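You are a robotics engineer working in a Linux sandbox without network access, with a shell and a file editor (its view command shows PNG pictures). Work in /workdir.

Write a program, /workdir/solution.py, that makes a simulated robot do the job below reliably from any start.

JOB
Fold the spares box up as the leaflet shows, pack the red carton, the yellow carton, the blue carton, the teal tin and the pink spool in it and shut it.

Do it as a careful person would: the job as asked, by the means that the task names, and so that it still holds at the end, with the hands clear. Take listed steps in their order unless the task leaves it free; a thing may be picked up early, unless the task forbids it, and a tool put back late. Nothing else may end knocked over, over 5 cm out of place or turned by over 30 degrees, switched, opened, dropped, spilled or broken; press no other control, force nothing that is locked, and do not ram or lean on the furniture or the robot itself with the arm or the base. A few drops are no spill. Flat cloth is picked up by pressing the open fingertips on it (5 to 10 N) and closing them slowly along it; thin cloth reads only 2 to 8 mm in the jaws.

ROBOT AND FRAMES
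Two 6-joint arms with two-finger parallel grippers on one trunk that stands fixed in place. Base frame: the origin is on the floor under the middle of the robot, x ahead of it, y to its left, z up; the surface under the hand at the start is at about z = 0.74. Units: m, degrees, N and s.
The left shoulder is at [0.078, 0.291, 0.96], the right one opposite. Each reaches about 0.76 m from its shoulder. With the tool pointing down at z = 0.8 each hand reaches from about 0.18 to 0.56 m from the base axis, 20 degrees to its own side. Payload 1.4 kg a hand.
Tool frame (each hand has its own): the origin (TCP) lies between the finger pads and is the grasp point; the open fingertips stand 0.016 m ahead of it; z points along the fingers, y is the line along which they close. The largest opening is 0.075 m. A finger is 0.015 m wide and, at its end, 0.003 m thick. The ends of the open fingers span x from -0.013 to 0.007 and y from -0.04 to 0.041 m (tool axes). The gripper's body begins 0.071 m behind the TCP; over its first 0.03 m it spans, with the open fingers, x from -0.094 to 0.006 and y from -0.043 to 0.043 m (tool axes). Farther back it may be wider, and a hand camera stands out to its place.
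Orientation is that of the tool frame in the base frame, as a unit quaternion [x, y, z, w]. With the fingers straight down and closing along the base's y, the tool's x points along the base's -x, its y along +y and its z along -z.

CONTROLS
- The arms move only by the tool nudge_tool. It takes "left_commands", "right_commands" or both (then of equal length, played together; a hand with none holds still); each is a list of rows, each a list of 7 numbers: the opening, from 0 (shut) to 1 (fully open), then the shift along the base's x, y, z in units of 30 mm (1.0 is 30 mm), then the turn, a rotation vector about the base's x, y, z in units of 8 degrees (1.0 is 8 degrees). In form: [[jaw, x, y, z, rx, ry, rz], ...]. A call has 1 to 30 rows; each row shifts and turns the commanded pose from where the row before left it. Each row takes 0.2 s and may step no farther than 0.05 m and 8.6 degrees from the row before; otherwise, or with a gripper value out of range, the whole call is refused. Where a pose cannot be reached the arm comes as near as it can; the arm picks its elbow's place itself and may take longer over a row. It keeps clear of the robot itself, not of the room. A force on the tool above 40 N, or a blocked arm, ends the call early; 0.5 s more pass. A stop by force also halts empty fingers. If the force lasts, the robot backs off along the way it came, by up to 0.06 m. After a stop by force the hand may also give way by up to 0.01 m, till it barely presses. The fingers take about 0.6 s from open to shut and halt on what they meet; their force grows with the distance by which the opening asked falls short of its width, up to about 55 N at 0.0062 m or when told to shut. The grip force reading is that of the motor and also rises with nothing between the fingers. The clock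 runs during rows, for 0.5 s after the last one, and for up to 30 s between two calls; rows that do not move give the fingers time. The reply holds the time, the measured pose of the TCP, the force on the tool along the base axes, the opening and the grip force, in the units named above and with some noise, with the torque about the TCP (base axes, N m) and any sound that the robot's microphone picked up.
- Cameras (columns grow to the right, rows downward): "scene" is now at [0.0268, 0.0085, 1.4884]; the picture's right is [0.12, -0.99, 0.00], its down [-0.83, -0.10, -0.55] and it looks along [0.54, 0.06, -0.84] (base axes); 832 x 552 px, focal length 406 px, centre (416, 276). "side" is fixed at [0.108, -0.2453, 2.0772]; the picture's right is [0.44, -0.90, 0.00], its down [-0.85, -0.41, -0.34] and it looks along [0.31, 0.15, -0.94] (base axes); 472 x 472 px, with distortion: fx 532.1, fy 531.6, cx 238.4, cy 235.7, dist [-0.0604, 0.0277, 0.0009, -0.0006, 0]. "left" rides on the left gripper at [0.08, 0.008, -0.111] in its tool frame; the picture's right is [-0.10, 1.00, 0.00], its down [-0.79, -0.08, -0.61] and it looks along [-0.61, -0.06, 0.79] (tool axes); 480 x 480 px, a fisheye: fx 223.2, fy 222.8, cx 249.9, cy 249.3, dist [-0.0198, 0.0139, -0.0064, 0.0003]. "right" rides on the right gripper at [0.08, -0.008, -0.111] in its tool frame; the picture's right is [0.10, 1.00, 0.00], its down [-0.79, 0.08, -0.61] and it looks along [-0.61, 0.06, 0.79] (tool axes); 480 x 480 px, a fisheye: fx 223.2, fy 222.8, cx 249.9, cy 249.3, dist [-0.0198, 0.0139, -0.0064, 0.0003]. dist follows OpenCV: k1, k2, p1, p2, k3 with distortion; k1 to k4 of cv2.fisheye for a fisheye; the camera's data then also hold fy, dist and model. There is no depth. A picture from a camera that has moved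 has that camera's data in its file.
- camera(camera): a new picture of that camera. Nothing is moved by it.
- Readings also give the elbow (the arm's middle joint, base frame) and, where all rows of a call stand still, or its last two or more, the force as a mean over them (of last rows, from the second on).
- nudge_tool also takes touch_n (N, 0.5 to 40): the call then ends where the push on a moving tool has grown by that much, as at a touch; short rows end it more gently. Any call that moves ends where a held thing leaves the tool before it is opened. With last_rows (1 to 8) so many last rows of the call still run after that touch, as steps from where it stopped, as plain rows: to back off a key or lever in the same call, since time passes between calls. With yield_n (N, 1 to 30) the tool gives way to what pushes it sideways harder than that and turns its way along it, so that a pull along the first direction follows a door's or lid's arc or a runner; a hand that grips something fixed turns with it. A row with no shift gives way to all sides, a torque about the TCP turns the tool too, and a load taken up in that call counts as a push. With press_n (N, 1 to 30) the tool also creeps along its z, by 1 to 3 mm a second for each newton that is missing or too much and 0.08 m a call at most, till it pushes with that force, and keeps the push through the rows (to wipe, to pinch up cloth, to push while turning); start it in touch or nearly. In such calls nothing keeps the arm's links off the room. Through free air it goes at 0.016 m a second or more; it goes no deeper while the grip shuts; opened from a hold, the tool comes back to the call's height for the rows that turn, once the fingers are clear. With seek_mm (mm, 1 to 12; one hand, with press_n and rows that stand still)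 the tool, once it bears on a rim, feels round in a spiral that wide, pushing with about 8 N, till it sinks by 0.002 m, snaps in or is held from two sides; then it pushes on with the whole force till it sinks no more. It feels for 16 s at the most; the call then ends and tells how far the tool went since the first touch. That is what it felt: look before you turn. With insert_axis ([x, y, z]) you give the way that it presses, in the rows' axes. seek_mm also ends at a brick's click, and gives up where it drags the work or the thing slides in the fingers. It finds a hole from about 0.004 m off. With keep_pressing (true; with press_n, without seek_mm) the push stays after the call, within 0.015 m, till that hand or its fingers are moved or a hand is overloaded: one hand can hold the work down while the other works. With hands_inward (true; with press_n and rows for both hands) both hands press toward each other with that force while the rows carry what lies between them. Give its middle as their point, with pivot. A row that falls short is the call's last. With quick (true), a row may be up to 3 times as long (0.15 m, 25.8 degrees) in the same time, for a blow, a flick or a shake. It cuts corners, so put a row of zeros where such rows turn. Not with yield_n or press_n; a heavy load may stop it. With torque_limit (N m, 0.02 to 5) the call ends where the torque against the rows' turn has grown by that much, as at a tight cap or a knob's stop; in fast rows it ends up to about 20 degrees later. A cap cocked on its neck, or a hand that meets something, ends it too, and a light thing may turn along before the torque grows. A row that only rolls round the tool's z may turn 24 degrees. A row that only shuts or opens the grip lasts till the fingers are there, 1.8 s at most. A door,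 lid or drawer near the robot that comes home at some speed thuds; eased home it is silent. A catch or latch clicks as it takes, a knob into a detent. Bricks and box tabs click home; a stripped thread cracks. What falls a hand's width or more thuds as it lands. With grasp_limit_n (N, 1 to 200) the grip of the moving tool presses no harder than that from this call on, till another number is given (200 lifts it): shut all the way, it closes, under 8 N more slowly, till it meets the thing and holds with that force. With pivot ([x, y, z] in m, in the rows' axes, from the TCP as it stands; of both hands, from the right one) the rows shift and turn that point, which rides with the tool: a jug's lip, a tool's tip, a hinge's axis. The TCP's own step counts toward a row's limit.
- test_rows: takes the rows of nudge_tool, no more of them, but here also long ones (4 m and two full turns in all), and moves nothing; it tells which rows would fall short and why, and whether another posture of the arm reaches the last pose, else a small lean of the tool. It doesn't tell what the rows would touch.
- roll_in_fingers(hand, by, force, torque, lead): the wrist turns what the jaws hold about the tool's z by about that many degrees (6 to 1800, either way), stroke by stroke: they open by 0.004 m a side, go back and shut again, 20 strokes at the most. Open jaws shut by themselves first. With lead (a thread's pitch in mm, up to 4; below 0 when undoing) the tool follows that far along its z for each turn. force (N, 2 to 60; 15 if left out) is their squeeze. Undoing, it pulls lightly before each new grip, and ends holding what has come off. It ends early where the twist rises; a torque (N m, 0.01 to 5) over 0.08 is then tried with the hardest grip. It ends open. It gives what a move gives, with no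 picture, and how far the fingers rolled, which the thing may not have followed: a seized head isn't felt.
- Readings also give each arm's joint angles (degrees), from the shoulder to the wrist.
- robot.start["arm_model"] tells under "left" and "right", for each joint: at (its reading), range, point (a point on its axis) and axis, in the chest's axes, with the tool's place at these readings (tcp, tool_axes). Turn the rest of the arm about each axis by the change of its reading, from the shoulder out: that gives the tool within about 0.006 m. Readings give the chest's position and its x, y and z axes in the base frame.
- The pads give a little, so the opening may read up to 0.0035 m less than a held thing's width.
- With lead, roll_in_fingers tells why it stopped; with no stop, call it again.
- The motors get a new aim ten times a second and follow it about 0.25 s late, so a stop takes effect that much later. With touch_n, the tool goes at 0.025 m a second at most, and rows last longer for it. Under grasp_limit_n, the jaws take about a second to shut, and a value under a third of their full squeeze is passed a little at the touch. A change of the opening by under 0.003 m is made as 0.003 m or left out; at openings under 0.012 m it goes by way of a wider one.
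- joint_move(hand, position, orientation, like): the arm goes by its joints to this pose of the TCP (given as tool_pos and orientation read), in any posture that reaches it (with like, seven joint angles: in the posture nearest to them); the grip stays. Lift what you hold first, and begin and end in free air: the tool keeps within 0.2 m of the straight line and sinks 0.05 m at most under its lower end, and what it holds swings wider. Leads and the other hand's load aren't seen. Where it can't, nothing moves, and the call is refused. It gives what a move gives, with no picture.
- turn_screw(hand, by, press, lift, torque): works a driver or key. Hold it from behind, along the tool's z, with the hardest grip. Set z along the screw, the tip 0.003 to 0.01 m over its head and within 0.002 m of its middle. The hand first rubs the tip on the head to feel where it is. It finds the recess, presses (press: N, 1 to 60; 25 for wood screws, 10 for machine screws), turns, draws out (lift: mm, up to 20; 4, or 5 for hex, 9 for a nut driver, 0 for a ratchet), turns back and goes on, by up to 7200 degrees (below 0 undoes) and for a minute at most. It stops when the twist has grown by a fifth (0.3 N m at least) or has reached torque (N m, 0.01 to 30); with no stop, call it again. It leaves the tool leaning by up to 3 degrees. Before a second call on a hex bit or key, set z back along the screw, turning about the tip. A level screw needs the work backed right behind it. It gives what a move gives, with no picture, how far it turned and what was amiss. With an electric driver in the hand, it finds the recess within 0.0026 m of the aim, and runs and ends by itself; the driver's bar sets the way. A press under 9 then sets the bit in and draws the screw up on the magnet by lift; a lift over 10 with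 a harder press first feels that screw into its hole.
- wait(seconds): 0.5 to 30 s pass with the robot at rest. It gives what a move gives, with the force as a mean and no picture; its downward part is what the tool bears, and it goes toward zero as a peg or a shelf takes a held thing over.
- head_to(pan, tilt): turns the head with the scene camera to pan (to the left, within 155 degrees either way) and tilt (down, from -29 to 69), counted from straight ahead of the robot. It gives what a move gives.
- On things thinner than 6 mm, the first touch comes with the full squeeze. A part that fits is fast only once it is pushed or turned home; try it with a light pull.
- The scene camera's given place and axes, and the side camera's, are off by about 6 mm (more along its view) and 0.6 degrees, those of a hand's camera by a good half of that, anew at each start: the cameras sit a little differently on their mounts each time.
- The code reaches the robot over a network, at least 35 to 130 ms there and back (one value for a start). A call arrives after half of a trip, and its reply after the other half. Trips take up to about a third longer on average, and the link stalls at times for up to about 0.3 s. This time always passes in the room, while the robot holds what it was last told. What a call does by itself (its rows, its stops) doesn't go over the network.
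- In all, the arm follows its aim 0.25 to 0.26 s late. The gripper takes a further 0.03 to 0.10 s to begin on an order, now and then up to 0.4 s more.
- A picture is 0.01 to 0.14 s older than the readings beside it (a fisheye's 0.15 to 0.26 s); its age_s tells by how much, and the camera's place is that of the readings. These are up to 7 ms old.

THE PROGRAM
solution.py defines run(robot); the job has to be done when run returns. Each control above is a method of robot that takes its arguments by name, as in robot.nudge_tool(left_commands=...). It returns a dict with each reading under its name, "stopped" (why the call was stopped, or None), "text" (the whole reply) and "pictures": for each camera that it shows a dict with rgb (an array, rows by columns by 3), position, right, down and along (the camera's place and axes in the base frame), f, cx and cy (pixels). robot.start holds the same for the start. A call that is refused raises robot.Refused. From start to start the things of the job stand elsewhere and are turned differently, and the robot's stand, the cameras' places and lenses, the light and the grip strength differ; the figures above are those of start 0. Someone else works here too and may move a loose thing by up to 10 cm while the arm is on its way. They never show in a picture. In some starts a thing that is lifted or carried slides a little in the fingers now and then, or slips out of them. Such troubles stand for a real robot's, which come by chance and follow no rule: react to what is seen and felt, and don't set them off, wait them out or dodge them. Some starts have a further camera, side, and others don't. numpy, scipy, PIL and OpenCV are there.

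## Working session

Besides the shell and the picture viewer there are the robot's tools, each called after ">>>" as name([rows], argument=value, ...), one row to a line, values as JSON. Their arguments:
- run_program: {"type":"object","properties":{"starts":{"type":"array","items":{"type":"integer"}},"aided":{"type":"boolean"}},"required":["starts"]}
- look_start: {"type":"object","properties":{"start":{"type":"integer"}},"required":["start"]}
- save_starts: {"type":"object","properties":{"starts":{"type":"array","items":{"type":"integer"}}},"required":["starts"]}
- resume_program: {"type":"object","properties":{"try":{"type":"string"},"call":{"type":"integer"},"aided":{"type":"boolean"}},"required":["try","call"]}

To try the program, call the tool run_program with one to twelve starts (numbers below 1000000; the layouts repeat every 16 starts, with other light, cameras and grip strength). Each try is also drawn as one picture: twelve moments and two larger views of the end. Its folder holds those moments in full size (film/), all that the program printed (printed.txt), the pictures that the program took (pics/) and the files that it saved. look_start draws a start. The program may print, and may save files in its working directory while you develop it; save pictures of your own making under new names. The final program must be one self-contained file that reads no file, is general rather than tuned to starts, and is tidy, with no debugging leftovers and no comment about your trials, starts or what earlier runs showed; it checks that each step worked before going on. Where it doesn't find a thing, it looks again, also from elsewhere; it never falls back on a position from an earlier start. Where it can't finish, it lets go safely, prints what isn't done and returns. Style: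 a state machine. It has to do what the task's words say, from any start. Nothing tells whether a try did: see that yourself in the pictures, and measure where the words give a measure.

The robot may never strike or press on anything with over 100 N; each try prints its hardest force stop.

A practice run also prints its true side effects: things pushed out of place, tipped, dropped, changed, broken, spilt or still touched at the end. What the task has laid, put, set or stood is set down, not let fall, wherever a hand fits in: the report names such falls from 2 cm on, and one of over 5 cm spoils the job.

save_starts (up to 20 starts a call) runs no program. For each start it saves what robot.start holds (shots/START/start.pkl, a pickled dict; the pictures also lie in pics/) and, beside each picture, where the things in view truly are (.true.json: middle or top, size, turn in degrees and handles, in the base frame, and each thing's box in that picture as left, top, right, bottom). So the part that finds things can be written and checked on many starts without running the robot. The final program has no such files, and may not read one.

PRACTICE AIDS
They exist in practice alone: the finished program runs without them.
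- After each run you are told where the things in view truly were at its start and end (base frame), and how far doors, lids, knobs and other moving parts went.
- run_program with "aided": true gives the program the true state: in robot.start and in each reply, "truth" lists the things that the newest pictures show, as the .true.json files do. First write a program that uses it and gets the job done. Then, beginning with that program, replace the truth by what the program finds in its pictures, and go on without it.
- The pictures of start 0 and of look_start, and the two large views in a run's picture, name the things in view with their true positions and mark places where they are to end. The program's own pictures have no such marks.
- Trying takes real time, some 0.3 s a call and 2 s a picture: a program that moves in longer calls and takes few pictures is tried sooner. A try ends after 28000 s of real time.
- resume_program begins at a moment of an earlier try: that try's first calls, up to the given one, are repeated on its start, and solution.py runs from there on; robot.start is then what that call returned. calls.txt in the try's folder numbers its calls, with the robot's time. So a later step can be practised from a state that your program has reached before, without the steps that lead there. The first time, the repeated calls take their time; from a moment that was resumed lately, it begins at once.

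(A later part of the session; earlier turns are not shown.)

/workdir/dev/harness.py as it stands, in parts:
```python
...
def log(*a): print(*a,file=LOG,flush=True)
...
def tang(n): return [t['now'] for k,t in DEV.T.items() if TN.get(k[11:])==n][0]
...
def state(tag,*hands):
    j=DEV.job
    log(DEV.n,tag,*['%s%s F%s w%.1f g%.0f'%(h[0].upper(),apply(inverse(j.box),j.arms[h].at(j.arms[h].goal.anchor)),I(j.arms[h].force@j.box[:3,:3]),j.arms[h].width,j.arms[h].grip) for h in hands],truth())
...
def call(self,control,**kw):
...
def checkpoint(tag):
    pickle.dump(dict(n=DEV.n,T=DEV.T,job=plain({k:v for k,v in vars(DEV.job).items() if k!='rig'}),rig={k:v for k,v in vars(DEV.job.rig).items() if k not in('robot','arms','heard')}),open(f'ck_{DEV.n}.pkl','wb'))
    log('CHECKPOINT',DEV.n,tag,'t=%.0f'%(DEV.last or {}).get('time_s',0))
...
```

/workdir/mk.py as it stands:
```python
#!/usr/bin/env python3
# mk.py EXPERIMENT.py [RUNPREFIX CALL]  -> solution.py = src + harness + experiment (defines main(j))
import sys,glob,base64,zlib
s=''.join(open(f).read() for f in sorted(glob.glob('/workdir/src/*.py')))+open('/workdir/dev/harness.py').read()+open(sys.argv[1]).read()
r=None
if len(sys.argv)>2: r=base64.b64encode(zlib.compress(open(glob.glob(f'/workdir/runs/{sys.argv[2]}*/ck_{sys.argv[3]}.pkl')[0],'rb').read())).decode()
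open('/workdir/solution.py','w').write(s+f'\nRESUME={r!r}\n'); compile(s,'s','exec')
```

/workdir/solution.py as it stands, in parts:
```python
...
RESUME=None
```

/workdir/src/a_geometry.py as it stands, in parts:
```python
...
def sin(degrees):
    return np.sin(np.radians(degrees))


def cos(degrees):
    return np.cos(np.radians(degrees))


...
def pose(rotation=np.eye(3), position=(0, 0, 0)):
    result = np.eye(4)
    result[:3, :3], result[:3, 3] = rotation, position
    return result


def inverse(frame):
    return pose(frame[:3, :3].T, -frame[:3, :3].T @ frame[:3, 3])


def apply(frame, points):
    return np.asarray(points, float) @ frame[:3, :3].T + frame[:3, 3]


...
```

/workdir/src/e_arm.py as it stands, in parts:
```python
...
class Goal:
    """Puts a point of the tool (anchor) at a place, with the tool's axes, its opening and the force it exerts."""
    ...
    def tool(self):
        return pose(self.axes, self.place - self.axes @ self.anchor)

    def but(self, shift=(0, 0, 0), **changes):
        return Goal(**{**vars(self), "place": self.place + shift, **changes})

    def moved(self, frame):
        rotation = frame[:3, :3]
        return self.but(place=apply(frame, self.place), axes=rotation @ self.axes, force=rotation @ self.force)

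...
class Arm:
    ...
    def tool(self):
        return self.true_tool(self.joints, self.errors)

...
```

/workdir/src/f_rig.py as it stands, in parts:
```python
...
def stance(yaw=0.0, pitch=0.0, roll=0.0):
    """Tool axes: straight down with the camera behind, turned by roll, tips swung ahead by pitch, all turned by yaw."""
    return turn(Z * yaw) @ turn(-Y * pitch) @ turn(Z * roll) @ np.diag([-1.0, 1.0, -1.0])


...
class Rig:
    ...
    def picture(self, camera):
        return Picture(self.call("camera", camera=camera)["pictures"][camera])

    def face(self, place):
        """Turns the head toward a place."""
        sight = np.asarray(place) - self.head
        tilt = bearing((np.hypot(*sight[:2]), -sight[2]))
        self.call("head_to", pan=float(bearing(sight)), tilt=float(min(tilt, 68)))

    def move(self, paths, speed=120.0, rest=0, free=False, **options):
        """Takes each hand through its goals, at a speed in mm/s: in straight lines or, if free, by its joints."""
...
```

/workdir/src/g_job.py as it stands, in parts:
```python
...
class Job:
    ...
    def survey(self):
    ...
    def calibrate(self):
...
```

```bash
cd /workdir && cat src/d_fit.py dev/vis.py; ./lg 010; ls runs; ls runs/010_start11
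```

```text
# ---------------------------------------------------------------- fitting the blank's lines to a picture

class Strokes:
    """The creases and cut edges of the flat blank, in short pieces."""

    def __init__(self):
        rows = []
        for index, panel in enumerate(PANELS.values()):
            for a, b, kind in zip(panel.corners, np.roll(panel.corners, -1, axis=0), panel.kinds):
                if kind != "-":
                    rows += self.pieces(index, a, b, kind, panel.corners.mean(0))
        for s in (-1, 1):
            rows += self.pieces(0, vec(s * 37, 85), vec(s * 75, 85), "o", vec(0, 0))
        self.panel, self.kind, self.middle, self.half, self.out = map(np.array, zip(*rows))

    @staticmethod
    def pieces(index, a, b, kind, inside):
        along = unit(b - a)
        a, b = a + 3 * along, b - 3 * along
        count = max(1, round(np.linalg.norm(b - a) / 19))
        out = vec(along[1], -along[0])
        out *= np.sign(out @ (a - inside))
        return [(index, kind, vec(*(a + (b - a) * (i + 0.5) / count), CARD / 2), vec(*(b - a) / count / 2, 0), vec(*out, 0))
                for i in range(count)]


STROKES = Strokes()


def place_strokes(angles, face):
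    """Middles, half lengths, outward directions and normals of the strokes on the given face of the card."""
    frames = panel_frames(angles)
    each = np.array([frames[name] for name in NAMES])[STROKES.panel]
    middle, half, out = (np.einsum("nij,nj->ni", each[:, :3, :3], v) for v in (STROKES.middle, STROKES.half, STROKES.out))
    normal = each[:, :3, 2]
    return middle + each[:, :3, 3] + normal * np.reshape(face, (-1, 1)) * CARD / 2, half, out, normal


class Evidence:
    """For each visible stroke, how much the picture looks like it at each offset across it."""
    STEP = 0.5

    def __init__(self, picture, camera, angles, reach):
        self.picture = picture
        eye, view = camera[:3, 3], inverse(camera)
        middle, half, out, normal = place_strokes(angles, 0)
        facing = (unit(eye - middle) * normal).sum(1)
        self.face = np.sign(facing)
        middle = middle + normal * self.face[:, None] * CARD / 2

        def show(points):
            return picture.pixels(apply(view, points))
        centre = show(middle)
        along = show(middle + half) - show(middle - half)
        across = unit(along[:, ::-1] * [1, -1])
        scale = ((show(middle + out) - centre) * across).sum(1)
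        across *= np.sign(scale)[:, None]
        rim = ((show(middle - normal * self.face[:, None] * CARD) - centre) * across).sum(1)
        kind = STROKES.kind.copy()
        slits = np.flatnonzero(kind == "s")
        gaps = np.linalg.norm(middle[slits, None] - middle[None, slits], axis=-1)
        paired = ((gaps < 12) & (out[slits] @ out[slits].T < -0.98)).any(1)
        kind[slits[~paired]] = "e"
        keep = picture.shows(centre) & (np.linalg.norm(along, axis=1) > 2.5) & ~hidden(panel_frames(angles), eye, middle)
        keep &= (np.abs(facing) > 0.15) | (kind == "e")
        self.index = np.flatnonzero(keep)
        self.centre, self.across, self.kind = centre[keep], across[keep], kind[keep]
        self.offsets = np.arange(-reach - 5, reach + 5.1, self.STEP)
        self.scores = np.zeros((len(self.index), len(self.offsets)))
        self.clear = np.zeros(self.scores.shape, bool)
        if len(self.index):
            line = show(middle[keep, None] + half[keep, None] * np.linspace(-0.9, 0.9, 10)[:, None])
            grid = line[:, :, None] + self.across[:, None, None] * self.offsets[:, None]
            self.rate(picture.sample(grid), picture.shows(grid), np.abs(scale[keep]), rim[keep])

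    def rate(self, tones, shown, scale, rim):
        warm = tones[..., 1] + tones[..., 2]
        usual = np.percentile(warm[:, :, len(self.offsets) // 2], 65)
        brown = shown & (np.abs(warm - usual) < 0.3)
        self.clear = ndimage.minimum_filter1d(brown.mean(1), 9, axis=1) > 0.85
        for i, profile in enumerate(tones.mean(1)):
            def slope(channel, sigma, order):
                width = sigma / self.STEP
                values = profile[:, channel] - profile[:, channel].mean()
                return ndimage.gaussian_filter1d(values, width, order=order, mode="nearest") * width ** order
            if self.kind[i] == "c":
                score = np.maximum(slope(0, max(1.1, 1.6 * scale[i]), 2), 0) / 0.022
            elif self.kind[i] == "e":
                step = np.hypot(slope(0, 1.1, 1) / 0.04, slope(1, 1.5, 1) / 0.025)
                dark = np.maximum(slope(0, max(1.0, rim[i] / 2), 2), 0) / 0.04
                dark = np.interp(self.offsets + rim[i] / 2, self.offsets, dark)
                score = step if rim[i] < 0.4 else np.maximum(dark, 0.3 * np.minimum(step, 2))
            else:
                score = np.abs(slope(0, max(1.0, (1.8 if self.kind[i] == "o" else 0.9) * scale[i]), 2)) / 0.05
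                score = np.interp(self.offsets + (0.8 * scale[i] if self.kind[i] == "s" else 0), self.offsets, score)
            peak = ndimage.maximum_filter1d(score, 13) + 1e-6
            self.scores[i] = (score / peak) ** 2 * peak ** 2 / (0.5 + peak ** 2) * self.clear[i]

    def shifts(self, camera, angles):
        """How far across themselves the strokes move in the picture with another pose."""
        middle = place_strokes(angles, self.face)[0][self.index]
        return ((self.picture.pixels(apply(inverse(camera), middle)) - self.centre) * self.across).sum(1)


class Fit:
    """Finds the parameters at which the blank's lines best lie on those of some pictures.

    model(x) gives the cameras' poses in the box frame and the crease angles; spread is how far
    each parameter is expected to lie from zero.
    """

    def __init__(self, pictures, model, spread):
        self.pictures, self.model, self.spread = pictures, model, np.asarray(spread, float)
        self.x = np.zeros(len(spread))
        self.random = np.random.default_rng(0)
        self.matched, self.share, self.error = 0, 0.0, self.spread
        self.seen = dict.fromkeys(NAMES, (0, 0))
        for reach, breadth in ((45, 1.0), (20, 0.35), (6, 0), (4, 0)):
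            if not self.linearise(reach):
                break
            if breadth:
                self.search(breadth)
            else:
                self.polish()
        self.cameras, self.angles = model(self.x)

    def linearise(self, reach):
        cameras, angles = self.model(self.x)
        self.evidence = [Evidence(p, c, angles, reach) for p, c in zip(self.pictures, cameras)]
        self.scores = np.vstack([e.scores for e in self.evidence])
        self.offsets = self.evidence[0].offsets
        columns = []
        for step in np.diag(self.spread * 0.01):
            cameras, angles = self.model(self.x + step)
            columns.append(np.concatenate([e.shifts(c, angles) for e, c in zip(self.evidence, cameras)]) / 0.01)
        self.slopes = np.array(columns).T
        return len(self.scores) >= 6

    def search(self, breadth):
        """Cross-entropy search, with the scores blurred as far as the candidates still scatter."""
        now = self.x / self.spread
        mean, cover = np.zeros(len(now)), np.eye(len(now)) * breadth ** 2
        rows = np.arange(len(self.scores))
        widths = vec(0.7, 1.5, 3, 6)
        blurred = np.array([ndimage.gaussian_filter1d(ndimage.maximum_filter1d(
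            self.scores, 1 + 2 * int(w), axis=1), w / Evidence.STEP * 0.6, axis=1) for w in widths])
        for _ in range(14):
            tries = self.random.multivariate_normal(mean, cover, 1500, method="cholesky")
            shifts = tries @ self.slopes.T
            level = np.abs(np.log(shifts.std(0)[:, None] * 0.35 / widths + 1e-9)).argmin(1)
            columns = np.clip((shifts - self.offsets[0]) / Evidence.STEP + 0.5, 0, len(self.offsets) - 1).astype(int)
            merit = blurred[level, rows][rows, columns].sum(1) - 0.25 * ((tries + now) ** 2).sum(1)
            best = tries[np.argsort(-merit)[:60]]
            mean = best.mean(0)
            cover = 0.75 * np.atleast_2d(np.cov(best.T)) + 0.25 * cover
        self.x = (now + mean) * self.spread

    def polish(self):
        """Robust least squares on the nearest peaks."""
        now, step = self.x / self.spread, np.zeros(len(self.x))
        for width in (2.0, 1.5, 1.0, 1.0):
            shifts = self.slopes @ step
            top = (self.scores * np.exp(-0.5 * ((self.offsets - shifts[:, None]) / (2 * width)) ** 2)).argmax(1)
            near = self.scores ** 2 * (np.abs(self.offsets - self.offsets[top, None]) < 1.6) + 1e-12
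            peaks = near @ self.offsets / near.sum(1)
            strength = np.sqrt(near.max(1))
            weight = strength / (1 + ((peaks - shifts) / width) ** 2) ** 2
            normal = (self.slopes.T * weight) @ self.slopes / 0.7 ** 2 + np.eye(len(now))
            step = np.linalg.solve(normal, self.slopes.T @ (weight * peaks) / 0.7 ** 2 - now)
        self.x = (now + step) * self.spread
        self.error = np.sqrt(np.diag(np.linalg.inv(normal))) * self.spread
        self.misses = peaks - self.slopes @ step
        self.hits = (np.abs(self.misses) < 1.5) & (strength > 0.3)
        clear = np.concatenate([e.clear[:, len(self.offsets) // 2] for e in self.evidence]) | self.hits
        panel = np.concatenate([STROKES.panel[e.index] for e in self.evidence])
        self.matched, self.share = int(self.hits.sum()), self.hits.sum() / max(1, clear.sum())
        self.seen = {name: (int(self.hits[panel == i].sum()), int(clear[panel == i].sum())) for i, name in enumerate(NAMES)}


def top_view(picture, camera, height, origin, size, pitch):
    """The picture's tones on a level plane, rows along x and columns along y, and where they are known."""
    x, y = np.mgrid[:size[0], :size[1]] * pitch + np.reshape(origin, (2, 1, 1))
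    points = apply(inverse(camera), np.dstack([x, y, np.full(x.shape, height)]))
    pixels = picture.pixels(points)
    return picture.sample(pixels), picture.shows(pixels) & (picture.fisheye | (points[..., 2] > 1))


def find_blank(picture):
    """A rough pose of the flat blank, from the pattern of its creases in the scene camera's picture."""
    origin, pitch, size = vec(-100, -900), 2.0, (540, 900)
    tones, known = top_view(picture, picture.pose, TABLE_Z + CARD, origin, size, pitch)
    warm = cv2.GaussianBlur(tones[..., 1] + tones[..., 2], (0, 0), 1.5)
    even = ndimage.minimum_filter(known, 9) & (ndimage.morphological_gradient(warm, 7) < 0.15)
    xx, xy, yy = (ndimage.gaussian_filter(tones[..., 0], 1.1, order=order, truncate=6) for order in ((2, 0), (1, 1), (0, 2)))
    middles, halves = (v[STROKES.kind == "c", :2] for v in (STROKES.middle, STROKES.half))
    best = (-np.inf, None)
    for yaw in np.arange(-60, 60, 1.0):
        plane = turn(Z * yaw)[:2, :2]
        total = 0
        for k in (0, 1):
            along, (a, b) = plane[:, k], plane[:, 1 - k]
            stroke = np.zeros((21, 21), np.uint8)
            cv2.line(stroke, *(tuple(np.int32(160 + 150 * s * along[::-1])) for s in (-1, 1)), 255, 1, cv2.LINE_AA, 4)
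            ridge = np.clip(a * a * xx + 2 * a * b * xy + b * b * yy, -0.02, 0.02) * even
            ridge = np.maximum(cv2.filter2D(ridge.astype(np.float32), -1, stroke / stroke.sum()), 0) ** 2
            ridge = cv2.GaussianBlur(ridge, (0, 0), 1.0) - cv2.GaussianBlur(ridge, (0, 0), 4.0)
            ridge = np.pad(ridge, 180)
            for i, j in np.int32(180.5 + middles[np.abs(halves[:, k]) > 1] @ plane.T / pitch):
                total = total + ridge[i:i + size[0], j:j + size[1]]
        if total.max() > best[0]:
            cell = np.unravel_index(total.argmax(), size)
            best = (total.max(), pose(turn(Z * yaw), (*(origin + pitch * np.array(cell)), TABLE_Z)))
    return best[1]


import glob,pickle,time
for f in sorted(glob.glob('/workdir/src/[a-e]_*.py')): exec(compile(open(f).read(),f,'exec'))
from PIL import Image
np.set_printoptions(precision=1,suppress=True,linewidth=200)
def runout(n,s='*'): return pickle.load(open(glob.glob('/workdir/runs/%03d_start%s/out.pkl'%(n,s))[0],'rb'))
def toolpose(L,h): return pose(Rotation.from_quat(L[h+'_orientation']).as_matrix(),1000*np.array(L[h+'_tool_pos']))
def drawfit(fit,k=0,S=2,crop=None):
    e=fit.evidence[k]; p=e.picture; o=sum(len(x.index) for x in fit.evidence[:k])
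    im=cv2.resize(p.rgb,None,fx=S,fy=S,interpolation=cv2.INTER_CUBIC); im=(255*(im/255.)**0.8).astype(np.uint8)
    m,hf,_,_=place_strokes(fit.angles,e.face); v=inverse(fit.cameras[k])
    for j,i in enumerate(e.index):
        a,b=((p.pixels(apply(v,np.array([m[i]-.4*hf[i],m[i]+.4*hf[i]])))+.5)*S-.5)*16
        cv2.line(im,tuple(a.astype(int)),tuple(b.astype(int)),(0,255,0) if fit.hits[o+j] else (255,0,0) if e.clear[j,len(e.offsets)//2] else (0,0,255),1,cv2.LINE_AA,4)
    if p.fisheye: return np.ascontiguousarray(im[::-1,::-1][int(100*S):])
    c=(p.pixels(apply(v,vec(0,-60,20)))*S).astype(int); im=np.pad(im,((600,600),(600,600),(0,0)))
    return im[c[1]+600-int(190*S):c[1]+600+int(190*S),c[0]+600-int(240*S):c[0]+600+int(240*S)]
def sheet(ims,n,f='/tmp/a.png'):
    ims=[cv2.resize(i,ims[0].shape[1::-1]) for i in ims]
    while len(ims)%n: ims.append(ims[0]*0)
    Image.fromarray(np.vstack([np.hstack(ims[i:i+n]) for i in range(0,len(ims),n)])).save(f)
== 010_start11
left 8 1.0416885117638552 [-0.5  0.7 -0.2 -1.3 -0.8  0.9  0.6  0.  -0.2  0.5  3.5 -4.4  0.1 -0.4 -0.1 -0.2  3.8  3.3]
right 8 1.3052807545394474 [ 1.3  0.4  0.8  2.8  3.4 -0.7  0.1 -0.1  0.2  0.7  0.8  6.2  0.3 -0.2  0.6 23.9  4.9  4.5]
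CHECKPOINT 39 cal t=80
42 touch R[-82.1   0.6   6.8] F[0 0 6] w75.0 g0  box[439 -161 0] 1
43 press R[-83.8   2.2   5.3] F[2 0 10] w74.8 g0  box[439 -161 0] 1
44 close R[-86.6   1.1   4.4] F[1 0 10] w70.6 g0  box[439 -161 0] 1
45 close R[-89.9   0.5   3.8] F[0 1 10] w66.5 g0  box[439 -161 0] 1
46 close R[-91.4   0.2   3.5] F[-2 -1 10] w62.4 g0  box[439 -161 0] 1
48 t2 R[-91.4   0.3   3.6] F[-2 0 7] w62.5 g0  box[439 -161 0] 1
49 t0 R[-91.4   0.2   3.4] F[-4 -1 9] w62.4 g0  box[439 -161 0] 1
50 t-2 R[-91.3   0.3   3.4] F[-4 0 6] w62.4 g0  box[439 -161 0] 1
51 t-4 R[-91.2   0.1   3.6] F[-2 0 11] w62.3 g0  box[439 -161 0] 1
52 t-7 R[-91.    0.2   3.3] F[-2 0 9] w62.4 g0  box[439 -161 0] 1
53 t-10 R[-90.8   0.1   3.6] F[-1 0 7] w62.3 g0  box[439 -161 0] 1
54 t-15 R[-90.6   0.1   3.7] F[-1 0 8] w62.3 g0  box[439 -161 0] 1
57 touch R[-82.1   1.    6.8] F[-1 0 3] w73.0 g0  box[440 -161 0] 1
58 press R[-84.5   2.8   3.5] F[3 0 16] w72.5 g0  box[440 -161 0] 1
59 close R[-86.    2.3   3.1] F[2 0 15] w72.6 g0  box[440 -161 0] 1
60 close R[-89.6   2.    2.5] F[1 1 17] w66.5 g0  box[439 -161 0] 1
61 close R[-90.9   1.7   2.2] F[-1 1 16] w63.2 g4  box[439 -161 0] 1
63 t2 R[-90.8   1.2   2.2] F[-1 1 14] w63.2 g4 Sn=1 box[439 -161 0] 1
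64 t0 R[-90.7   0.8   2.3] F[-1 0 16] w63.2 g4 Sn=3 box[439 -161 0] 1
65 t-2 R[-90.5   0.9   2.2] F[-3 0 14] w63.1 g4 Sn=6 box[439 -161 0] 1
66 t-4 R[-90.1   1.2   2.2] F[-3 0 15] w63.1 g4 Sn=7 box[439 -161 0] 1
67 t-7 R[-89.4   1.2   2.4] F[0 0 15] w62.3 g0  box[439 -161 0] 1
68 t-10 R[-89.5   1.7   2.5] F[-1 -1 14] w62.2 g0  box[439 -161 0] 1
69 t-15 R[-88.6   1.2   2.3] F[-3 0 15] w62.2 g0  box[439 -161 0] 1
002_start7
003_start7
004_start11
005_start11
006_start11
007_start11
008_start11
009_start11
009_start22
010_start11
calls.txt
ck_39.pkl
film
film.png
log.txt
out.pkl
pics
printed.txt
solution.py
trace.pkl
```

View /workdir/start0/pics/000_scene.png

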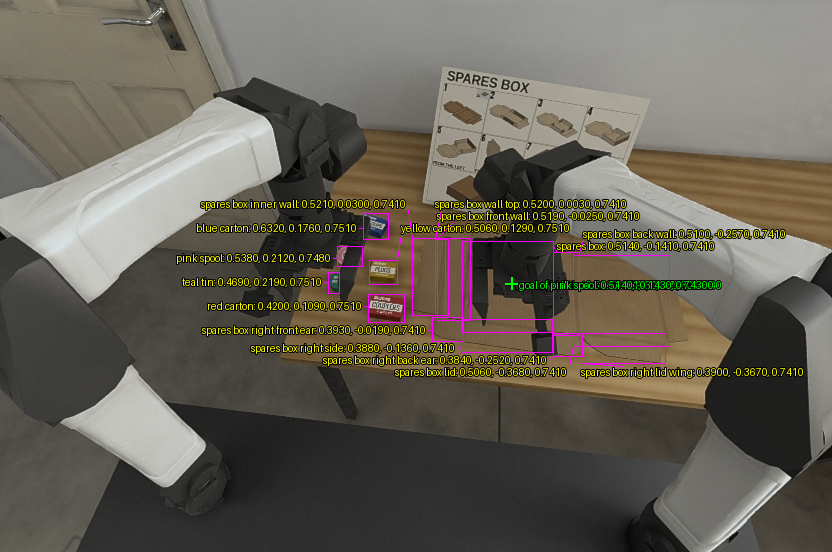

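```bash
cd /workdir && ls pics runs/002_start7/pics runs/003_start7/pics runs/004_start11/pics; ls /tmp/*.png; cat shots/11/pics/*scene.true.json | head -c 3500
```

```text
pics:

runs/002_start7/pics:
000_left.json
000_left.png
000_right.json
000_right.png
000_scene.json
000_scene.png
000_side.json
000_side.png

runs/003_start7/pics:
000_left.json
000_left.png
000_right.json
000_right.png
000_scene.json
000_scene.png
000_side.json
000_side.png
003_scene.json
003_scene.png
004_side.json
004_side.png
007_right.json
007_right.png
010_right.json
010_right.png
012_right.json
012_right.png
014_right.json
014_right.png
016_right.json
016_right.png
019_right.json
019_right.png
021_right.json
021_right.png
023_right.json
023_right.png
026_right.json
026_right.png
028_right.json
028_right.png

runs/004_start11/pics:
000_left.json
000_left.png
000_right.json
000_right.png
000_scene.json
000_scene.png
000_side.json
000_side.png
003_scene.json
003_scene.png
004_side.json
004_side.png
006_right.json
006_right.png
008_right.json
008_right.png
011_right.json
011_right.png
013_right.json
013_right.png
015_right.json
015_right.png
018_right.json
018_right.png
020_right.json
020_right.png
022_right.json
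022_right.png
025_left.json
025_left.png
026_scene.json
026_scene.png
028_left.json
028_left.png
029_scene.json
029_scene.png
031_left.json
031_left.png
032_right.json
032_right.png
035_left.json
035_left.png
040_scene.json
040_scene.png
042_scene.json
042_scene.png
044_scene.json
044_scene.png
046_scene.json
046_scene.png
048_scene.json
048_scene.png
/tmp/a.png
/tmp/b.png
/tmp/c.png
/tmp/m0.png
/tmp/m1.png
/tmp/m2.png
/tmp/m3.png
{"time_s": 0.0, "things": [{"name": "spares box", "centre": [0.439, -0.161, 0.741], "size": [0.203, 0.183, 0.003], "yaw": -179.0, "tilt": 0, "foot_top_z": [0.74, 0.743], "box": [468, 227, 557, 316]}, {"name": "red carton", "centre": [0.283, 0.11, 0.751], "size": [0.066, 0.044, 0.022], "yaw": -91.0, "tilt": 0, "foot_top_z": [0.74, 0.762], "box": [359, 308, 396, 336]}, {"name": "spares box inside", "top": [0.439, -0.163, 0.743], "size": [0.176, 0.146], "yaw": -179.0}, {"name": "yellow carton", "centre": [0.372, 0.09, 0.751], "size": [0.052, 0.04, 0.022], "yaw": -105.0, "tilt": 0, "foot_top_z": [0.74, 0.762], "box": [378, 270, 408, 298]}, {"name": "blue carton", "centre": [0.527, 0.086, 0.751], "size": [0.062, 0.042, 0.022], "yaw": -97.0, "tilt": 0, "foot_top_z": [0.74, 0.762], "box": [388, 211, 419, 236]}, {"name": "teal tin", "centre": [0.365, 0.164, 0.751], "size": [0.042, 0.042, 0.022], "yaw": -97.0, "tilt": 0, "foot_top_z": [0.74, 0.762], "box": [347, 272, 368, 294]}, {"name": "pink spool", "centre": [0.477, 0.172, 0.748], "size": [0.054, 0.054, 0.016], "yaw": -100.0, "tilt": 0, "foot_top_z": [0.74, 0.756], "box": [351, 227, 375, 251]}, {"name": "spares box right side", "centre": [0.313, -0.163, 0.741], "moves": "turns", "axis": [-0.02, 1.0, 0.0], "pivot": [0.338, -0.163, 0.741], "now": 0.0, "shut_open": [90.0, 0.0], "box": [469, 308, 558, 338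]}, {"name": "spares box right back ear", "centre": [0.316, -0.279, 0.741], "handles": [[0.32, -0.3, 0.741]], "moves": "turns", "axis": [-1.0, -0.02, 0.0], "pivot": [0.314, -0.251, 0.741], "now": 0.0, "shut_open": [90.0, 0.0], "box": [556, 317, 585, 339]}, {"name": "spares box right front ear", "centre": [0.311, -0.046, 0.741], "handles": [[0.315, -0.023, 0.741]], "moves": "turns", "axis": [1.0, 0.02, 0.0], "pivot": [0.311, -0.075, 0.741], "now": -0.0, "shut_open": [90.0, 0.0], "box": [440, 307, 470, 330]}, {"name": "spares box back wall", "centre": [0.442, -0.277, 0.741], "moves": "turns", "axis": [-1.0, -0.02, 0.0], "pivot": [0.441, -0.252, 0.741], "now": -0.0, "shut_open": [90.0, 0.0], "box": [550, 233, 581, 317]}, {"name": "spares box front wall", "centre": [0.437, -0.045, 0.741], "moves": "turns", "axis": [1.0, 0.02, 0.0], "pivot": [0.438, -0.069, 0.741], "now": -0.0, "shut_open": [90.0, 0.0], "box": [444, 225, 470, 309]}, {"name": "spares box wall top", "centre": [0.437, -0.017, 0.741], "moves": "turns", "axis": [1.0, 0.02, 0.0], "pivot": [0.437, -0.02, 0.741], "now": -0.0, "shut_open": [90.0, 0.0], "box": [442, 226, 449, 305]}, {"name": "spares box inner wall", "centre": [0.436, 0.011, 0.741], "handles": [[0.436, 0.027, 0.741]], "moves": "turns", "axis": [1.0, 0.02, 0.0], "pivot": [0.437, -0.014, 0.741], "now": 0.0, "shut_open": [90.0, 0.0], "box": [419, 226, 446, 305]}, {"name": "spares box left side", "centre": [0.566, -0.159, 0.741], "moves": "turns", "axis": [0.02, -1.0, 0.0], "pivot": [0.541, -0.159, 0.741], "now": 0.0, "shut_open": [90.0, 0.0], "box": [471, 210, 548, 233]}, {"name": "spares box left back ear", "centre": [0.568, -0.274, 0.741], "handles": [[0.558, -0.295, 0.741]], "moves": "turns", "axis": [-1.0, -0.02, 0.0], "pivot": [0.568, -0.247, 0.741],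 "now": 0.0, "shut_open": [90.0, 0.0], "box": [547, 223, 568, 234]}]}
```

```bash
cd /workdir && python3 -c "
from PIL import Image
import glob
fs=['runs/003_start7/pics/%s_right.png'%k for k in ('007','010','012','014','016','019','021','023','026','028')]
W=Image.new('RGB',(1600,640))
for i,f in enumerate(fs): W.paste(Image.open(f).rotate(180).resize((320,320)),((i%5)*320,(i//5)*320))
W.save('/tmp/a.png')"
```

```text
(no output)
```

View /tmp/a.png

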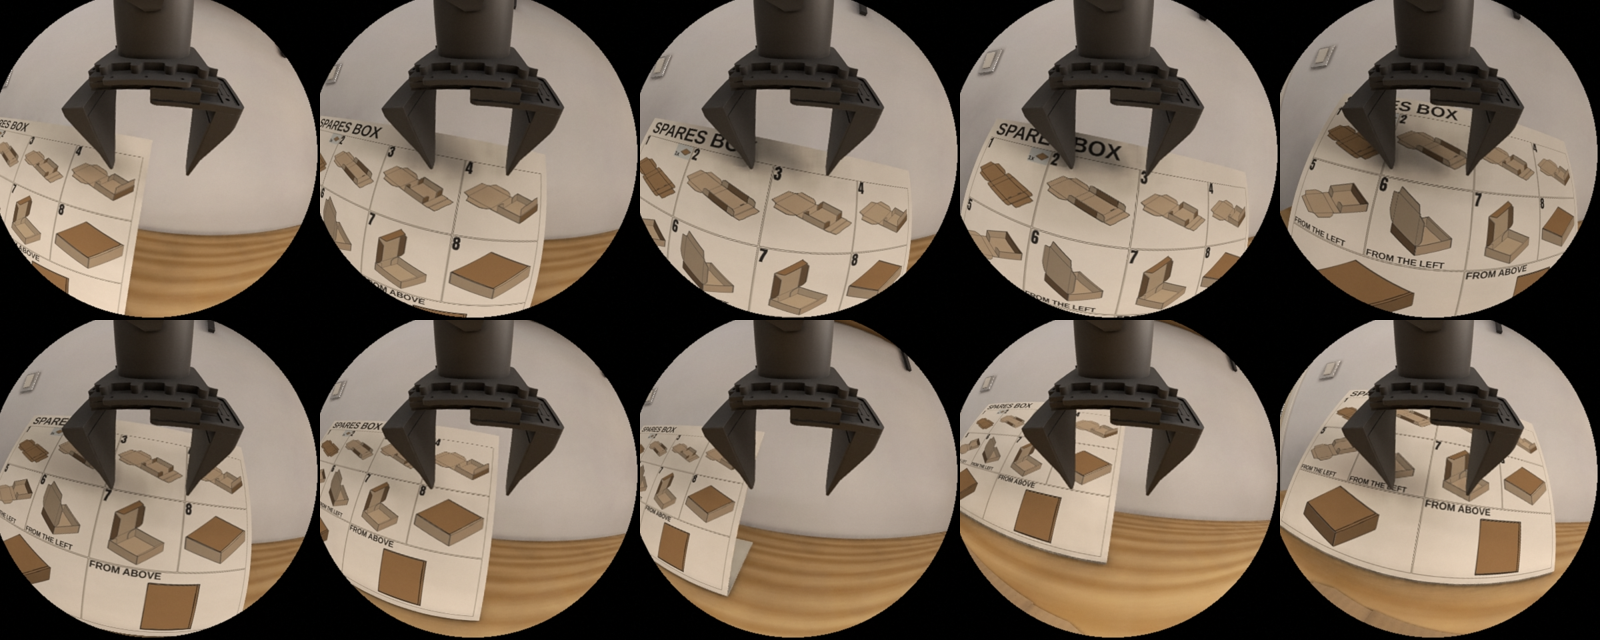

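```bash
cd /workdir && cat > exp/e2.py <<'EOF'
def main(j):
    if not RESUME:
        j.survey(); j.calibrate(); j.rig.face(apply(j.box,(0,0,0))); j.rig.picture('scene'); checkpoint('cal')
    h='right'; A=j.arms[h]
    def go(tag,g,speed=40,rest=0,**o):
        j.rig.move({h:[x.moved(j.box) for x in (g if isinstance(g,list) else [g])]},speed,rest,**o)
        if tag: state(tag,h)
    sg=np.sign(stance(0,0,90)[0,1])
    def G(u,z,tilt,w,N=0,o=None): return Goal((u,0,z),stance(0,tilt,90),w if o is None else o,(0,sg*w/2,15.5),(0,0,-N))
    j.rig.move({h:G(-88,40,3,72).moved(j.box)},150,free=True)
    for N,S in ((20,8),(26,13)):
        go('',G(-88,10,2,72),rest=2)
        go('touch',G(-88,3,2,72))
        go('press',G(-88,3,2,72,N))
        go('close',G(-88,3,2,66,N),rest=2)
        w=64
        go('squeeze',G(-88,3,2,w,N,0),rest=5,grasp_limit_n=S)
        for t in (-2,-6,-10,-15,-20):
            go(f't{t}',G(-88,3,t,A.width,N,0))
            if A.width<40: break
        j.rig.picture(h)
        if tang('near side')>15: break
        go('',G(-88,30,0,A.width))
    else: return
    checkpoint('lifted')
    for t in (30,40): go(f't{t}',G(-88,3,-t,A.width,N,0))
    j.rig.picture(h)
    go('open',G(-88,3,-t,75,5),rest=2)
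    go('up',G(-88,80,-t,75))
    j.rig.call('wait',seconds=10); state('wait')
EOF
./mk.py exp/e2.py 010 39
```

```text
(no output)
```

>>> resume_program(try="010_start11", call=39, aided=true)

```text
start 11: the program ran to its end; ended at 170 s after 24 calls; force stops 0; side effects: none; picture: runs/011_start11/film.png
truly, at the start (base frame, m): spares box middle [0.439, -0.161, 0.741], turned -179.0 degrees; red carton middle [0.283, 0.11, 0.751], turned -91.0 degrees; spares box inside top [0.439, -0.163, 0.743], turned -179.0 degrees; yellow carton middle [0.372, 0.09, 0.751], turned -105.0 degrees; blue carton middle [0.527, 0.086, 0.751], turned -97.0 degrees; teal tin middle [0.365, 0.164, 0.751], turned -97.0 degrees; pink spool middle [0.477, 0.172, 0.748], turned -100.0 degrees; spares box right side middle [0.313, -0.163, 0.741], turned to 0.0 degrees (shut 90.0, open 0.0); spares box right back ear middle [0.316, -0.279, 0.741], turned to 0.0 degrees (shut 90.0, open 0.0); spares box right front ear middle [0.311, -0.046, 0.741], turned to -0.0 degrees (shut 90.0, open 0.0); spares box back wall middle [0.442, -0.277, 0.741], turned to -0.0 degrees (shut 90.0, open 0.0); spares box front wall middle [0.437, -0.045, 0.741], turned to -0.0 degrees (shut 90.0, open 0.0); spares box wall top middle [0.437, -0.017, 0.741], turned to -0.0 degrees (shut 90.0, open 0.0); spares box inner wall middle [0.436, 0.011, 0.741], turned to 0.0 degrees (shut 90.0, open 0.0); spares box left side middle [0.566, -0.159, 0.741], turned to 0.0 degrees (shut 90.0, open 0.0); spares box left back ear middle [0.568, -0.274, 0.741], turned to 0.0 degrees (shut 90.0, open 0.0)
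truly, at the end (base frame, m): spares box middle [0.43, -0.158, 0.742], turned -178.0 degrees; red carton middle [0.283, 0.11, 0.751], turned -91.0 degrees; spares box inside top [0.43, -0.16, 0.743], turned -178.0 degrees; yellow carton middle [0.372, 0.09, 0.751], turned -105.0 degrees; blue carton middle [0.527, 0.086, 0.751], turned -97.0 degrees; teal tin middle [0.365, 0.164, 0.751], turned -97.0 degrees; pink spool middle [0.477, 0.172, 0.748], turned -100.0 degrees; spares box right side middle [0.304, -0.162, 0.743], turned to 4.2 degrees (shut 90.0, open 0.0); spares box right back ear middle [0.308, -0.278, 0.743], turned to 0.0 degrees (shut 90.0, open 0.0); spares box right front ear middle [0.3, -0.045, 0.743], turned to 0.0 degrees (shut 90.0, open 0.0); spares box back wall middle [0.434, -0.275, 0.741], turned to -0.0 degrees (shut 90.0, open 0.0); spares box front wall middle [0.426, -0.042, 0.742], turned to 0.0 degrees (shut 90.0, open 0.0); spares box wall top middle [0.425, -0.014, 0.742], turned to -0.0 degrees (shut 90.0, open 0.0); spares box inner wall middle [0.425, 0.013, 0.742], turned to -0.0 degrees (shut 90.0, open 0.0); spares box left side middle [0.556, -0.154, 0.742], turned to 0.0 degrees (shut 90.0, open 0.0); spares box right lid wing middle [0.321, -0.393, 0.742], turned to 0.0 degrees (shut 90.0, open 0.0)
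truly, parts that move: spares box right side turns from 90 (shut) to 0 (open) degrees: 0 at the start, 0 to 16.1 on the way, 4.2 at the end; spares box right back ear turns from 90 (shut) to 0 (open) degrees: 0 at the start, 0 to 0 on the way, 0 at the end; spares box right front ear turns from 90 (shut) to 0 (open) degrees: -0 at the start, -0 to -0 on the way, 0 at the end; spares box back wall turns from 90 (shut) to 0 (open) degrees: -0 at the start, -0 to -0 on the way, -0 at the end; spares box front wall turns from 90 (shut) to 0 (open) degrees: -0 at the start, -0 to -0 on the way, 0 at the end; spares box wall top turns from 90 (shut) to 0 (open) degrees: -0 at the start, -0 to -0 on the way, -0 at the end; spares box inner wall turns from 90 (shut) to 0 (open) degrees: 0 at the start, 0 to 0 on the way, -0 at the end; spares box left side turns from 90 (shut) to 0 (open) degrees: 0 at the start, 0 to 0 on the way, 0 at the end
```

```bash
cd /workdir && ./lg
```

```text
== 011_start11
42 touch R[-88.5   0.8   5. ] F[0 -1 1] w72.0 g0  box[439 -161 0] 1
43 press R[-90.7   1.7   1.9] F[0 -1 19] w72.0 g0  box[439 -161 0] 1
44 close R[-91.9   1.3   1.9] F[-1 1 19] w66.0 g0  box[439 -161 0] 1
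45 squeeze R[-91.8   1.2   2.2] F[0 1 18] w62.2 g8  box[438 -161 0] 1
46 t-2 R[-92.    1.9   1.9] F[-1 -1 18] w61.9 g7 Sn=5 box[438 -161 0] 1
47 t-6 R[-91.5   1.8   1.8] F[-2 -1 17] w61.7 g6 Sn=11 box[438 -161 0] 1
48 t-10 R[-86.1   3.    1. ] F[1 0 18] w47.4 g0  box[437 -160 0] 1
49 t-15 R[-80.6   4.2  -1.3] F[-1 0 12] w14.9 g0  box[435 -159 0] 1
53 touch R[-87.6   0.9   5.4] F[-1 -1 1] w71.8 g0  box[434 -159 0] 1
54 press R[-91.9   0.5   0.6] F[0 -1 24] w71.8 g0  box[434 -159 0] 1
55 close R[-93.9  -0.2   0.5] F[0 0 23] w68.8 g6  box[434 -159 0] 1
56 squeeze R[-93.8   0.4   0.8] F[-2 1 24] w68.2 g13  box[434 -159 0] 1
57 t-2 R[-91.1   0.8   1.1] F[-2 1 23] w68.2 g13 Sn=5 box[434 -159 0] 1
58 t-6 R[-89.9   0.6   1.2] F[-2 0 22] w67.7 g11 Sn=11 box[434 -159 0] 1
59 t-10 R[-89.5   0.7   1.2] F[-4 -1 24] w67.3 g9 Sn=16 box[434 -159 0] 1
60 t-15 R[-82.    1.3  -0.3] F[0 0 21] w52.2 g0 Sn=4 box[434 -159 0] 1
61 t-20 R[-75.6   2.8  -3.2] F[0 0 22] w20.3 g0 Sn=4 box[433 -159 0] 2
```

```bash
cd /workdir
cat > exp/e2.py <<'EOF'
def main(j):
    h='right'; A=j.arms[h]
    def go(tag,g,speed=40,rest=0,**o):
        j.rig.move({h:[x.moved(j.box) for x in (g if isinstance(g,list) else [g])]},speed,rest,**o)
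        if tag: state(tag+' tilt%.1f Sn%.1f'%(np.degrees(np.arcsin(A.tool[2,1]*sg)),tang('near side')),h)
    sg=np.sign(stance(0,0,90)[0,1])
    def G(u,z,tilt,w,N=0,o=None,k=1): return Goal((u-(1-k)*w/2,0,z),stance(0,tilt,90),w if o is None else o,(0,k*sg*w/2,15.5),(0,0,-N))
    U=-90
    j.rig.move({h:G(U,40,3,70).moved(j.box)},150,free=True)
    for N,S in ((24,12),(24,12),(24,12)):
        go('',G(U,10,3,70),rest=2,grasp_limit_n=200)
        go('press',G(U,3,3.5,70,N))
        w=62
        go('squeeze',G(U,3,3.5,w,N,0),rest=6,grasp_limit_n=S)
        for t in (0,-3,-6,-8,-10,-12,-15,-18,-22,-26,-30,-35,-40):
            S+=0.01
            go(f't{t}',G(U,3,t,A.width,N,0),grasp_limit_n=S)
            if A.grip<2: break
        else: break
        go('',G(U,30,0,A.width))
    checkpoint('lifted')
    j.rig.picture(h)
    go('open',G(U,3,t,75,5),rest=2)
    go('up',G(U,80,t,75))
    for k in range(2): j.rig.call('wait',seconds=30); log(tang('near side'))
EOF
./mk.py exp/e2.py 010 39
```

```text
(no output)
```

>>> resume_program(try="010_start11", call=39, aided=true)

```text
start 11: the program ran to its end; ended at 197 s after 35 calls; force stops 0; side effects: none; picture: runs/012_start11/film.png
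truly, at the start (base frame, m): spares box middle [0.439, -0.161, 0.741], turned -179.0 degrees; red carton middle [0.283, 0.11, 0.751], turned -91.0 degrees; spares box inside top [0.439, -0.163, 0.743], turned -179.0 degrees; yellow carton middle [0.372, 0.09, 0.751], turned -105.0 degrees; blue carton middle [0.527, 0.086, 0.751], turned -97.0 degrees; teal tin middle [0.365, 0.164, 0.751], turned -97.0 degrees; pink spool middle [0.477, 0.172, 0.748], turned -100.0 degrees; spares box right side middle [0.313, -0.163, 0.741], turned to 0.0 degrees (shut 90.0, open 0.0); spares box right back ear middle [0.316, -0.279, 0.741], turned to 0.0 degrees (shut 90.0, open 0.0); spares box right front ear middle [0.311, -0.046, 0.741], turned to -0.0 degrees (shut 90.0, open 0.0); spares box back wall middle [0.442, -0.277, 0.741], turned to -0.0 degrees (shut 90.0, open 0.0); spares box front wall middle [0.437, -0.045, 0.741], turned to -0.0 degrees (shut 90.0, open 0.0); spares box wall top middle [0.437, -0.017, 0.741], turned to -0.0 degrees (shut 90.0, open 0.0); spares box inner wall middle [0.436, 0.011, 0.741], turned to 0.0 degrees (shut 90.0, open 0.0); spares box left side middle [0.566, -0.159, 0.741], turned to 0.0 degrees (shut 90.0, open 0.0); spares box left back ear middle [0.568, -0.274, 0.741], turned to 0.0 degrees (shut 90.0, open 0.0)
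truly, at the end (base frame, m): spares box middle [0.443, -0.16, 0.742], turned -179.0 degrees; red carton middle [0.283, 0.11, 0.751], turned -91.0 degrees; spares box inside top [0.443, -0.162, 0.743], turned -179.0 degrees; yellow carton middle [0.372, 0.09, 0.751], turned -105.0 degrees; blue carton middle [0.527, 0.086, 0.751], turned -97.0 degrees; teal tin middle [0.365, 0.164, 0.751], turned -97.0 degrees; pink spool middle [0.477, 0.172, 0.748], turned -100.0 degrees; spares box right side middle [0.319, -0.161, 0.752], turned to 24.1 degrees (shut 90.0, open 0.0); spares box right front ear middle [0.318, -0.044, 0.752], turned to 0.0 degrees (shut 90.0, open 0.0); spares box right back ear middle [0.32, -0.277, 0.752], turned to 0.0 degrees (shut 90.0, open 0.0); spares box front wall middle [0.442, -0.044, 0.742], turned to 0.1 degrees (shut 90.0, open 0.0); spares box back wall middle [0.444, -0.276, 0.741], turned to -0.0 degrees (shut 90.0, open 0.0); spares box wall top middle [0.441, -0.016, 0.742], turned to -0.0 degrees (shut 90.0, open 0.0); spares box inner wall middle [0.441, 0.012, 0.742], turned to -0.0 degrees (shut 90.0, open 0.0); spares box left side middle [0.569, -0.159, 0.742], turned to 0.0 degrees (shut 90.0, open 0.0); spares box right lid wing middle [0.329, -0.392, 0.742], turned to 0.0 degrees (shut 90.0, open 0.0)
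truly, parts that move: spares box right side turns from 90 (shut) to 0 (open) degrees: 0 at the start, 0 to 51.5 on the way, 24.1 at the end; spares box right back ear turns from 90 (shut) to 0 (open) degrees: 0 at the start, 0 to 0 on the way, 0 at the end; spares box right front ear turns from 90 (shut) to 0 (open) degrees: -0 at the start, -0 to -0 on the way, 0 at the end; spares box back wall turns from 90 (shut) to 0 (open) degrees: -0 at the start, -0 to -0 on the way, -0 at the end; spares box front wall turns from 90 (shut) to 0 (open) degrees: -0 at the start, -0 to 0.1 on the way, 0.1 at the end; spares box wall top turns from 90 (shut) to 0 (open) degrees: -0 at the start, -0 to -0 on the way, -0 at the end; spares box inner wall turns from 90 (shut) to 0 (open) degrees: 0 at the start, 0 to 0 on the way, -0 at the end; spares box left side turns from 90 (shut) to 0 (open) degrees: 0 at the start, 0 to 0 on the way, 0 at the end
```

```bash
cd /workdir && ./lg
```

```text
== 012_start11
42 press tilt1.0 Sn0.0 R[-99.3  -0.3   1.4] F[-1 1 23] w69.0 g0  box[439 -161 0] 1
43 squeeze tilt2.0 Sn0.1 R[-97.   -0.2   1.4] F[-1 -1 23] w54.0 g12  box[438 -160 0] 1
44 t0 tilt-1.8 Sn4.4 R[-99.8  -0.4   1.4] F[-3 1 23] w53.9 g11 Sn=4 box[438 -160 0] 1
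45 t-3 tilt-4.5 Sn7.4 R[-99.5  -0.6   1.7] F[-2 1 22] w53.8 g11 Sn=7 box[438 -160 0] 1
46 t-6 tilt-7.7 Sn11.1 R[-99.3  -0.3   1.5] F[-2 0 22] w53.6 g10 Sn=11 box[438 -160 0] 1
47 t-8 tilt-9.4 Sn13.0 R[-99.1  -0.4   1.4] F[-3 0 22] w53.5 g9 Sn=13 box[438 -161 0] 1
48 t-10 tilt-11.5 Sn15.3 R[-98.9  -0.4   1.5] F[-3 0 21] w53.4 g9 Sn=15 box[438 -161 0] 1
49 t-12 tilt-13.4 Sn17.4 R[-98.6  -0.4   1.7] F[-3 0 20] w53.3 g8 Sn=17 box[438 -161 0] 1
50 t-15 tilt-16.4 Sn20.0 R[-99.3  -0.5   1.4] F[-2 0 22] w50.9 g10 Sn=20 box[438 -161 0] 1
51 t-18 tilt-19.6 Sn23.5 R[-100.    -0.6    1.7] F[-3 1 22] w50.8 g8 Sn=24 box[439 -161 0] 1
52 t-22 tilt-23.3 Sn7.6 R[-95.9   0.1  -0.7] F[-3 0 22] w38.0 g0 Sn=8 box[440 -160 0] 1
55 press tilt1.2 Sn7.6 R[-99.6   0.8   0.7] F[-2 -1 24] w69.7 g0 Sn=8 box[439 -160 0] 1
56 squeeze tilt1.9 Sn7.7 R[-97.1   0.7   1.3] F[-1 0 23] w54.5 g14 Sn=8 box[437 -160 0] 1
57 t0 tilt-1.8 Sn12.1 R[-100.     0.5    1.5] F[-2 1 23] w54.2 g14 Sn=12 box[437 -160 0] 1
58 t-3 tilt-4.5 Sn15.4 R[-99.6   0.5   1.4] F[-2 1 22] w54.1 g13 Sn=15 box[437 -160 0] 1
59 t-6 tilt-7.2 Sn18.7 R[-99.4   0.5   1.3] F[-3 0 22] w53.9 g12 Sn=19 box[437 -160 0] 1
60 t-8 tilt-9.6 Sn21.3 R[-99.1   0.4   1.6] F[-2 0 22] w53.8 g11 Sn=21 box[437 -160 0] 1
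61 t-10 tilt-11.0 Sn23.0 R[-98.7   0.3   1.5] F[-3 0 21] w53.6 g10 Sn=23 box[437 -160 0] 1
62 t-12 tilt-13.2 Sn25.8 R[-98.5   0.5   1.5] F[-4 0 22] w53.4 g9 Sn=26 box[437 -160 0] 1
63 t-15 tilt-16.1 Sn29.1 R[-98.4   0.5   1.8] F[-3 -1 22] w53.2 g8 Sn=29 box[437 -160 0] 1
64 t-18 tilt-19.4 Sn32.4 R[-98.7   0.4   1.2] F[-2 0 22] w51.5 g8 Sn=32 box[437 -160 0] 1
65 t-22 tilt-23.7 Sn32.9 R[-100.3    0.8    1.1] F[-3 -1 21] w45.1 g15 Sn=33 box[440 -160 0] 1
66 t-26 tilt-27.8 Sn37.3 R[-102.4    0.7    2. ] F[-5 0 23] w44.6 g13 Sn=37 box[440 -160 0] 1
67 t-30 tilt-32.0 Sn41.5 R[-101.9    0.6    2.2] F[-6 0 23] w44.6 g13 Sn=42 box[440 -160 0] 1
68 t-35 tilt-36.7 Sn46.3 R[-101.     0.7    1.9] F[-5 0 22] w44.6 g13 Sn=46 box[440 -160 0] 1
69 t-40 tilt-41.8 Sn51.5 R[-100.5    0.6    1.7] F[-6 -1 22] w44.5 g12 Sn=52 box[440 -160 0] 1
CHECKPOINT 69 lifted t=129
71 open tilt-42.8 Sn24.1 R[-101.5    0.2    6.2] F[0 1 5] w74.6 g0 Sn=24 box[441 -160 0] 1
72 up tilt-38.0 Sn24.1 R[-82.9   4.4  71. ] F[2 1 -2] w75.0 g0 Sn=24 box[443 -160 0] 1
24.1
24.1
```

```bash
cd /workdir
cat > exp/e3.py <<'EOF'
def main(j):
    def go(tag,h,g,speed=40,rest=0,**o):
        j.rig.move({h:[x.moved(j.box) for x in (g if isinstance(g,list) else [g])]},speed,rest,**o)
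        if tag: state(tag+' Sn%.1f'%(tang('near side')),h)
    A=j.arms['right']
    g=A.goal.moved(inverse(j.box)).but(opening=75,force=(0,0,0))
    go('','right',g,rest=2,grasp_limit_n=200)
    go('up','right',g.but((0,0,70)))
    j.box=j.box@pose(position=(4,0,0))
    H=Goal((50,55,3),stance(-50,35),0)
    go('','left',H.but((0,0,60)),150,free=True)
    go('','left',H)
    go('hold','left',H.but(force=(0,0,-22)))
    def P(th,r=38,d=3,pitch=35):
        return Goal((-101.5-r*cos(th)-d*sin(th),-10,1.5+r*sin(th)-d*cos(th)),stance(0,pitch,90),0)
    S=Goal((-165,-10,6),stance(0,45,90),0)
    go('','right',S.but((0,0,40)),100)
    go('down','right',S)
    go('in','right',S.but((25,0,0)))
    last=20
    for top in (70,90,110,130,150,165):
        go(f'to{top}','right',[P(t,pitch=np.interp(t,(30,120),(45,20))) for t in range(int(last)+5,top,10)]+[P(top,pitch=np.interp(top,(30,120),(45,20)))],rest=2)
        if top in(90,150): j.rig.picture('scene')
        last=top*0.5-5
        go(f'back','right',[P(t,pitch=np.interp(t,(30,120),(45,20))) for t in np.linspace(top,last,6)],rest=2)
    checkpoint('folded')
    j.rig.picture('scene')
EOF
./mk.py exp/e3.py 012 69
```

```text
(no output)
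```

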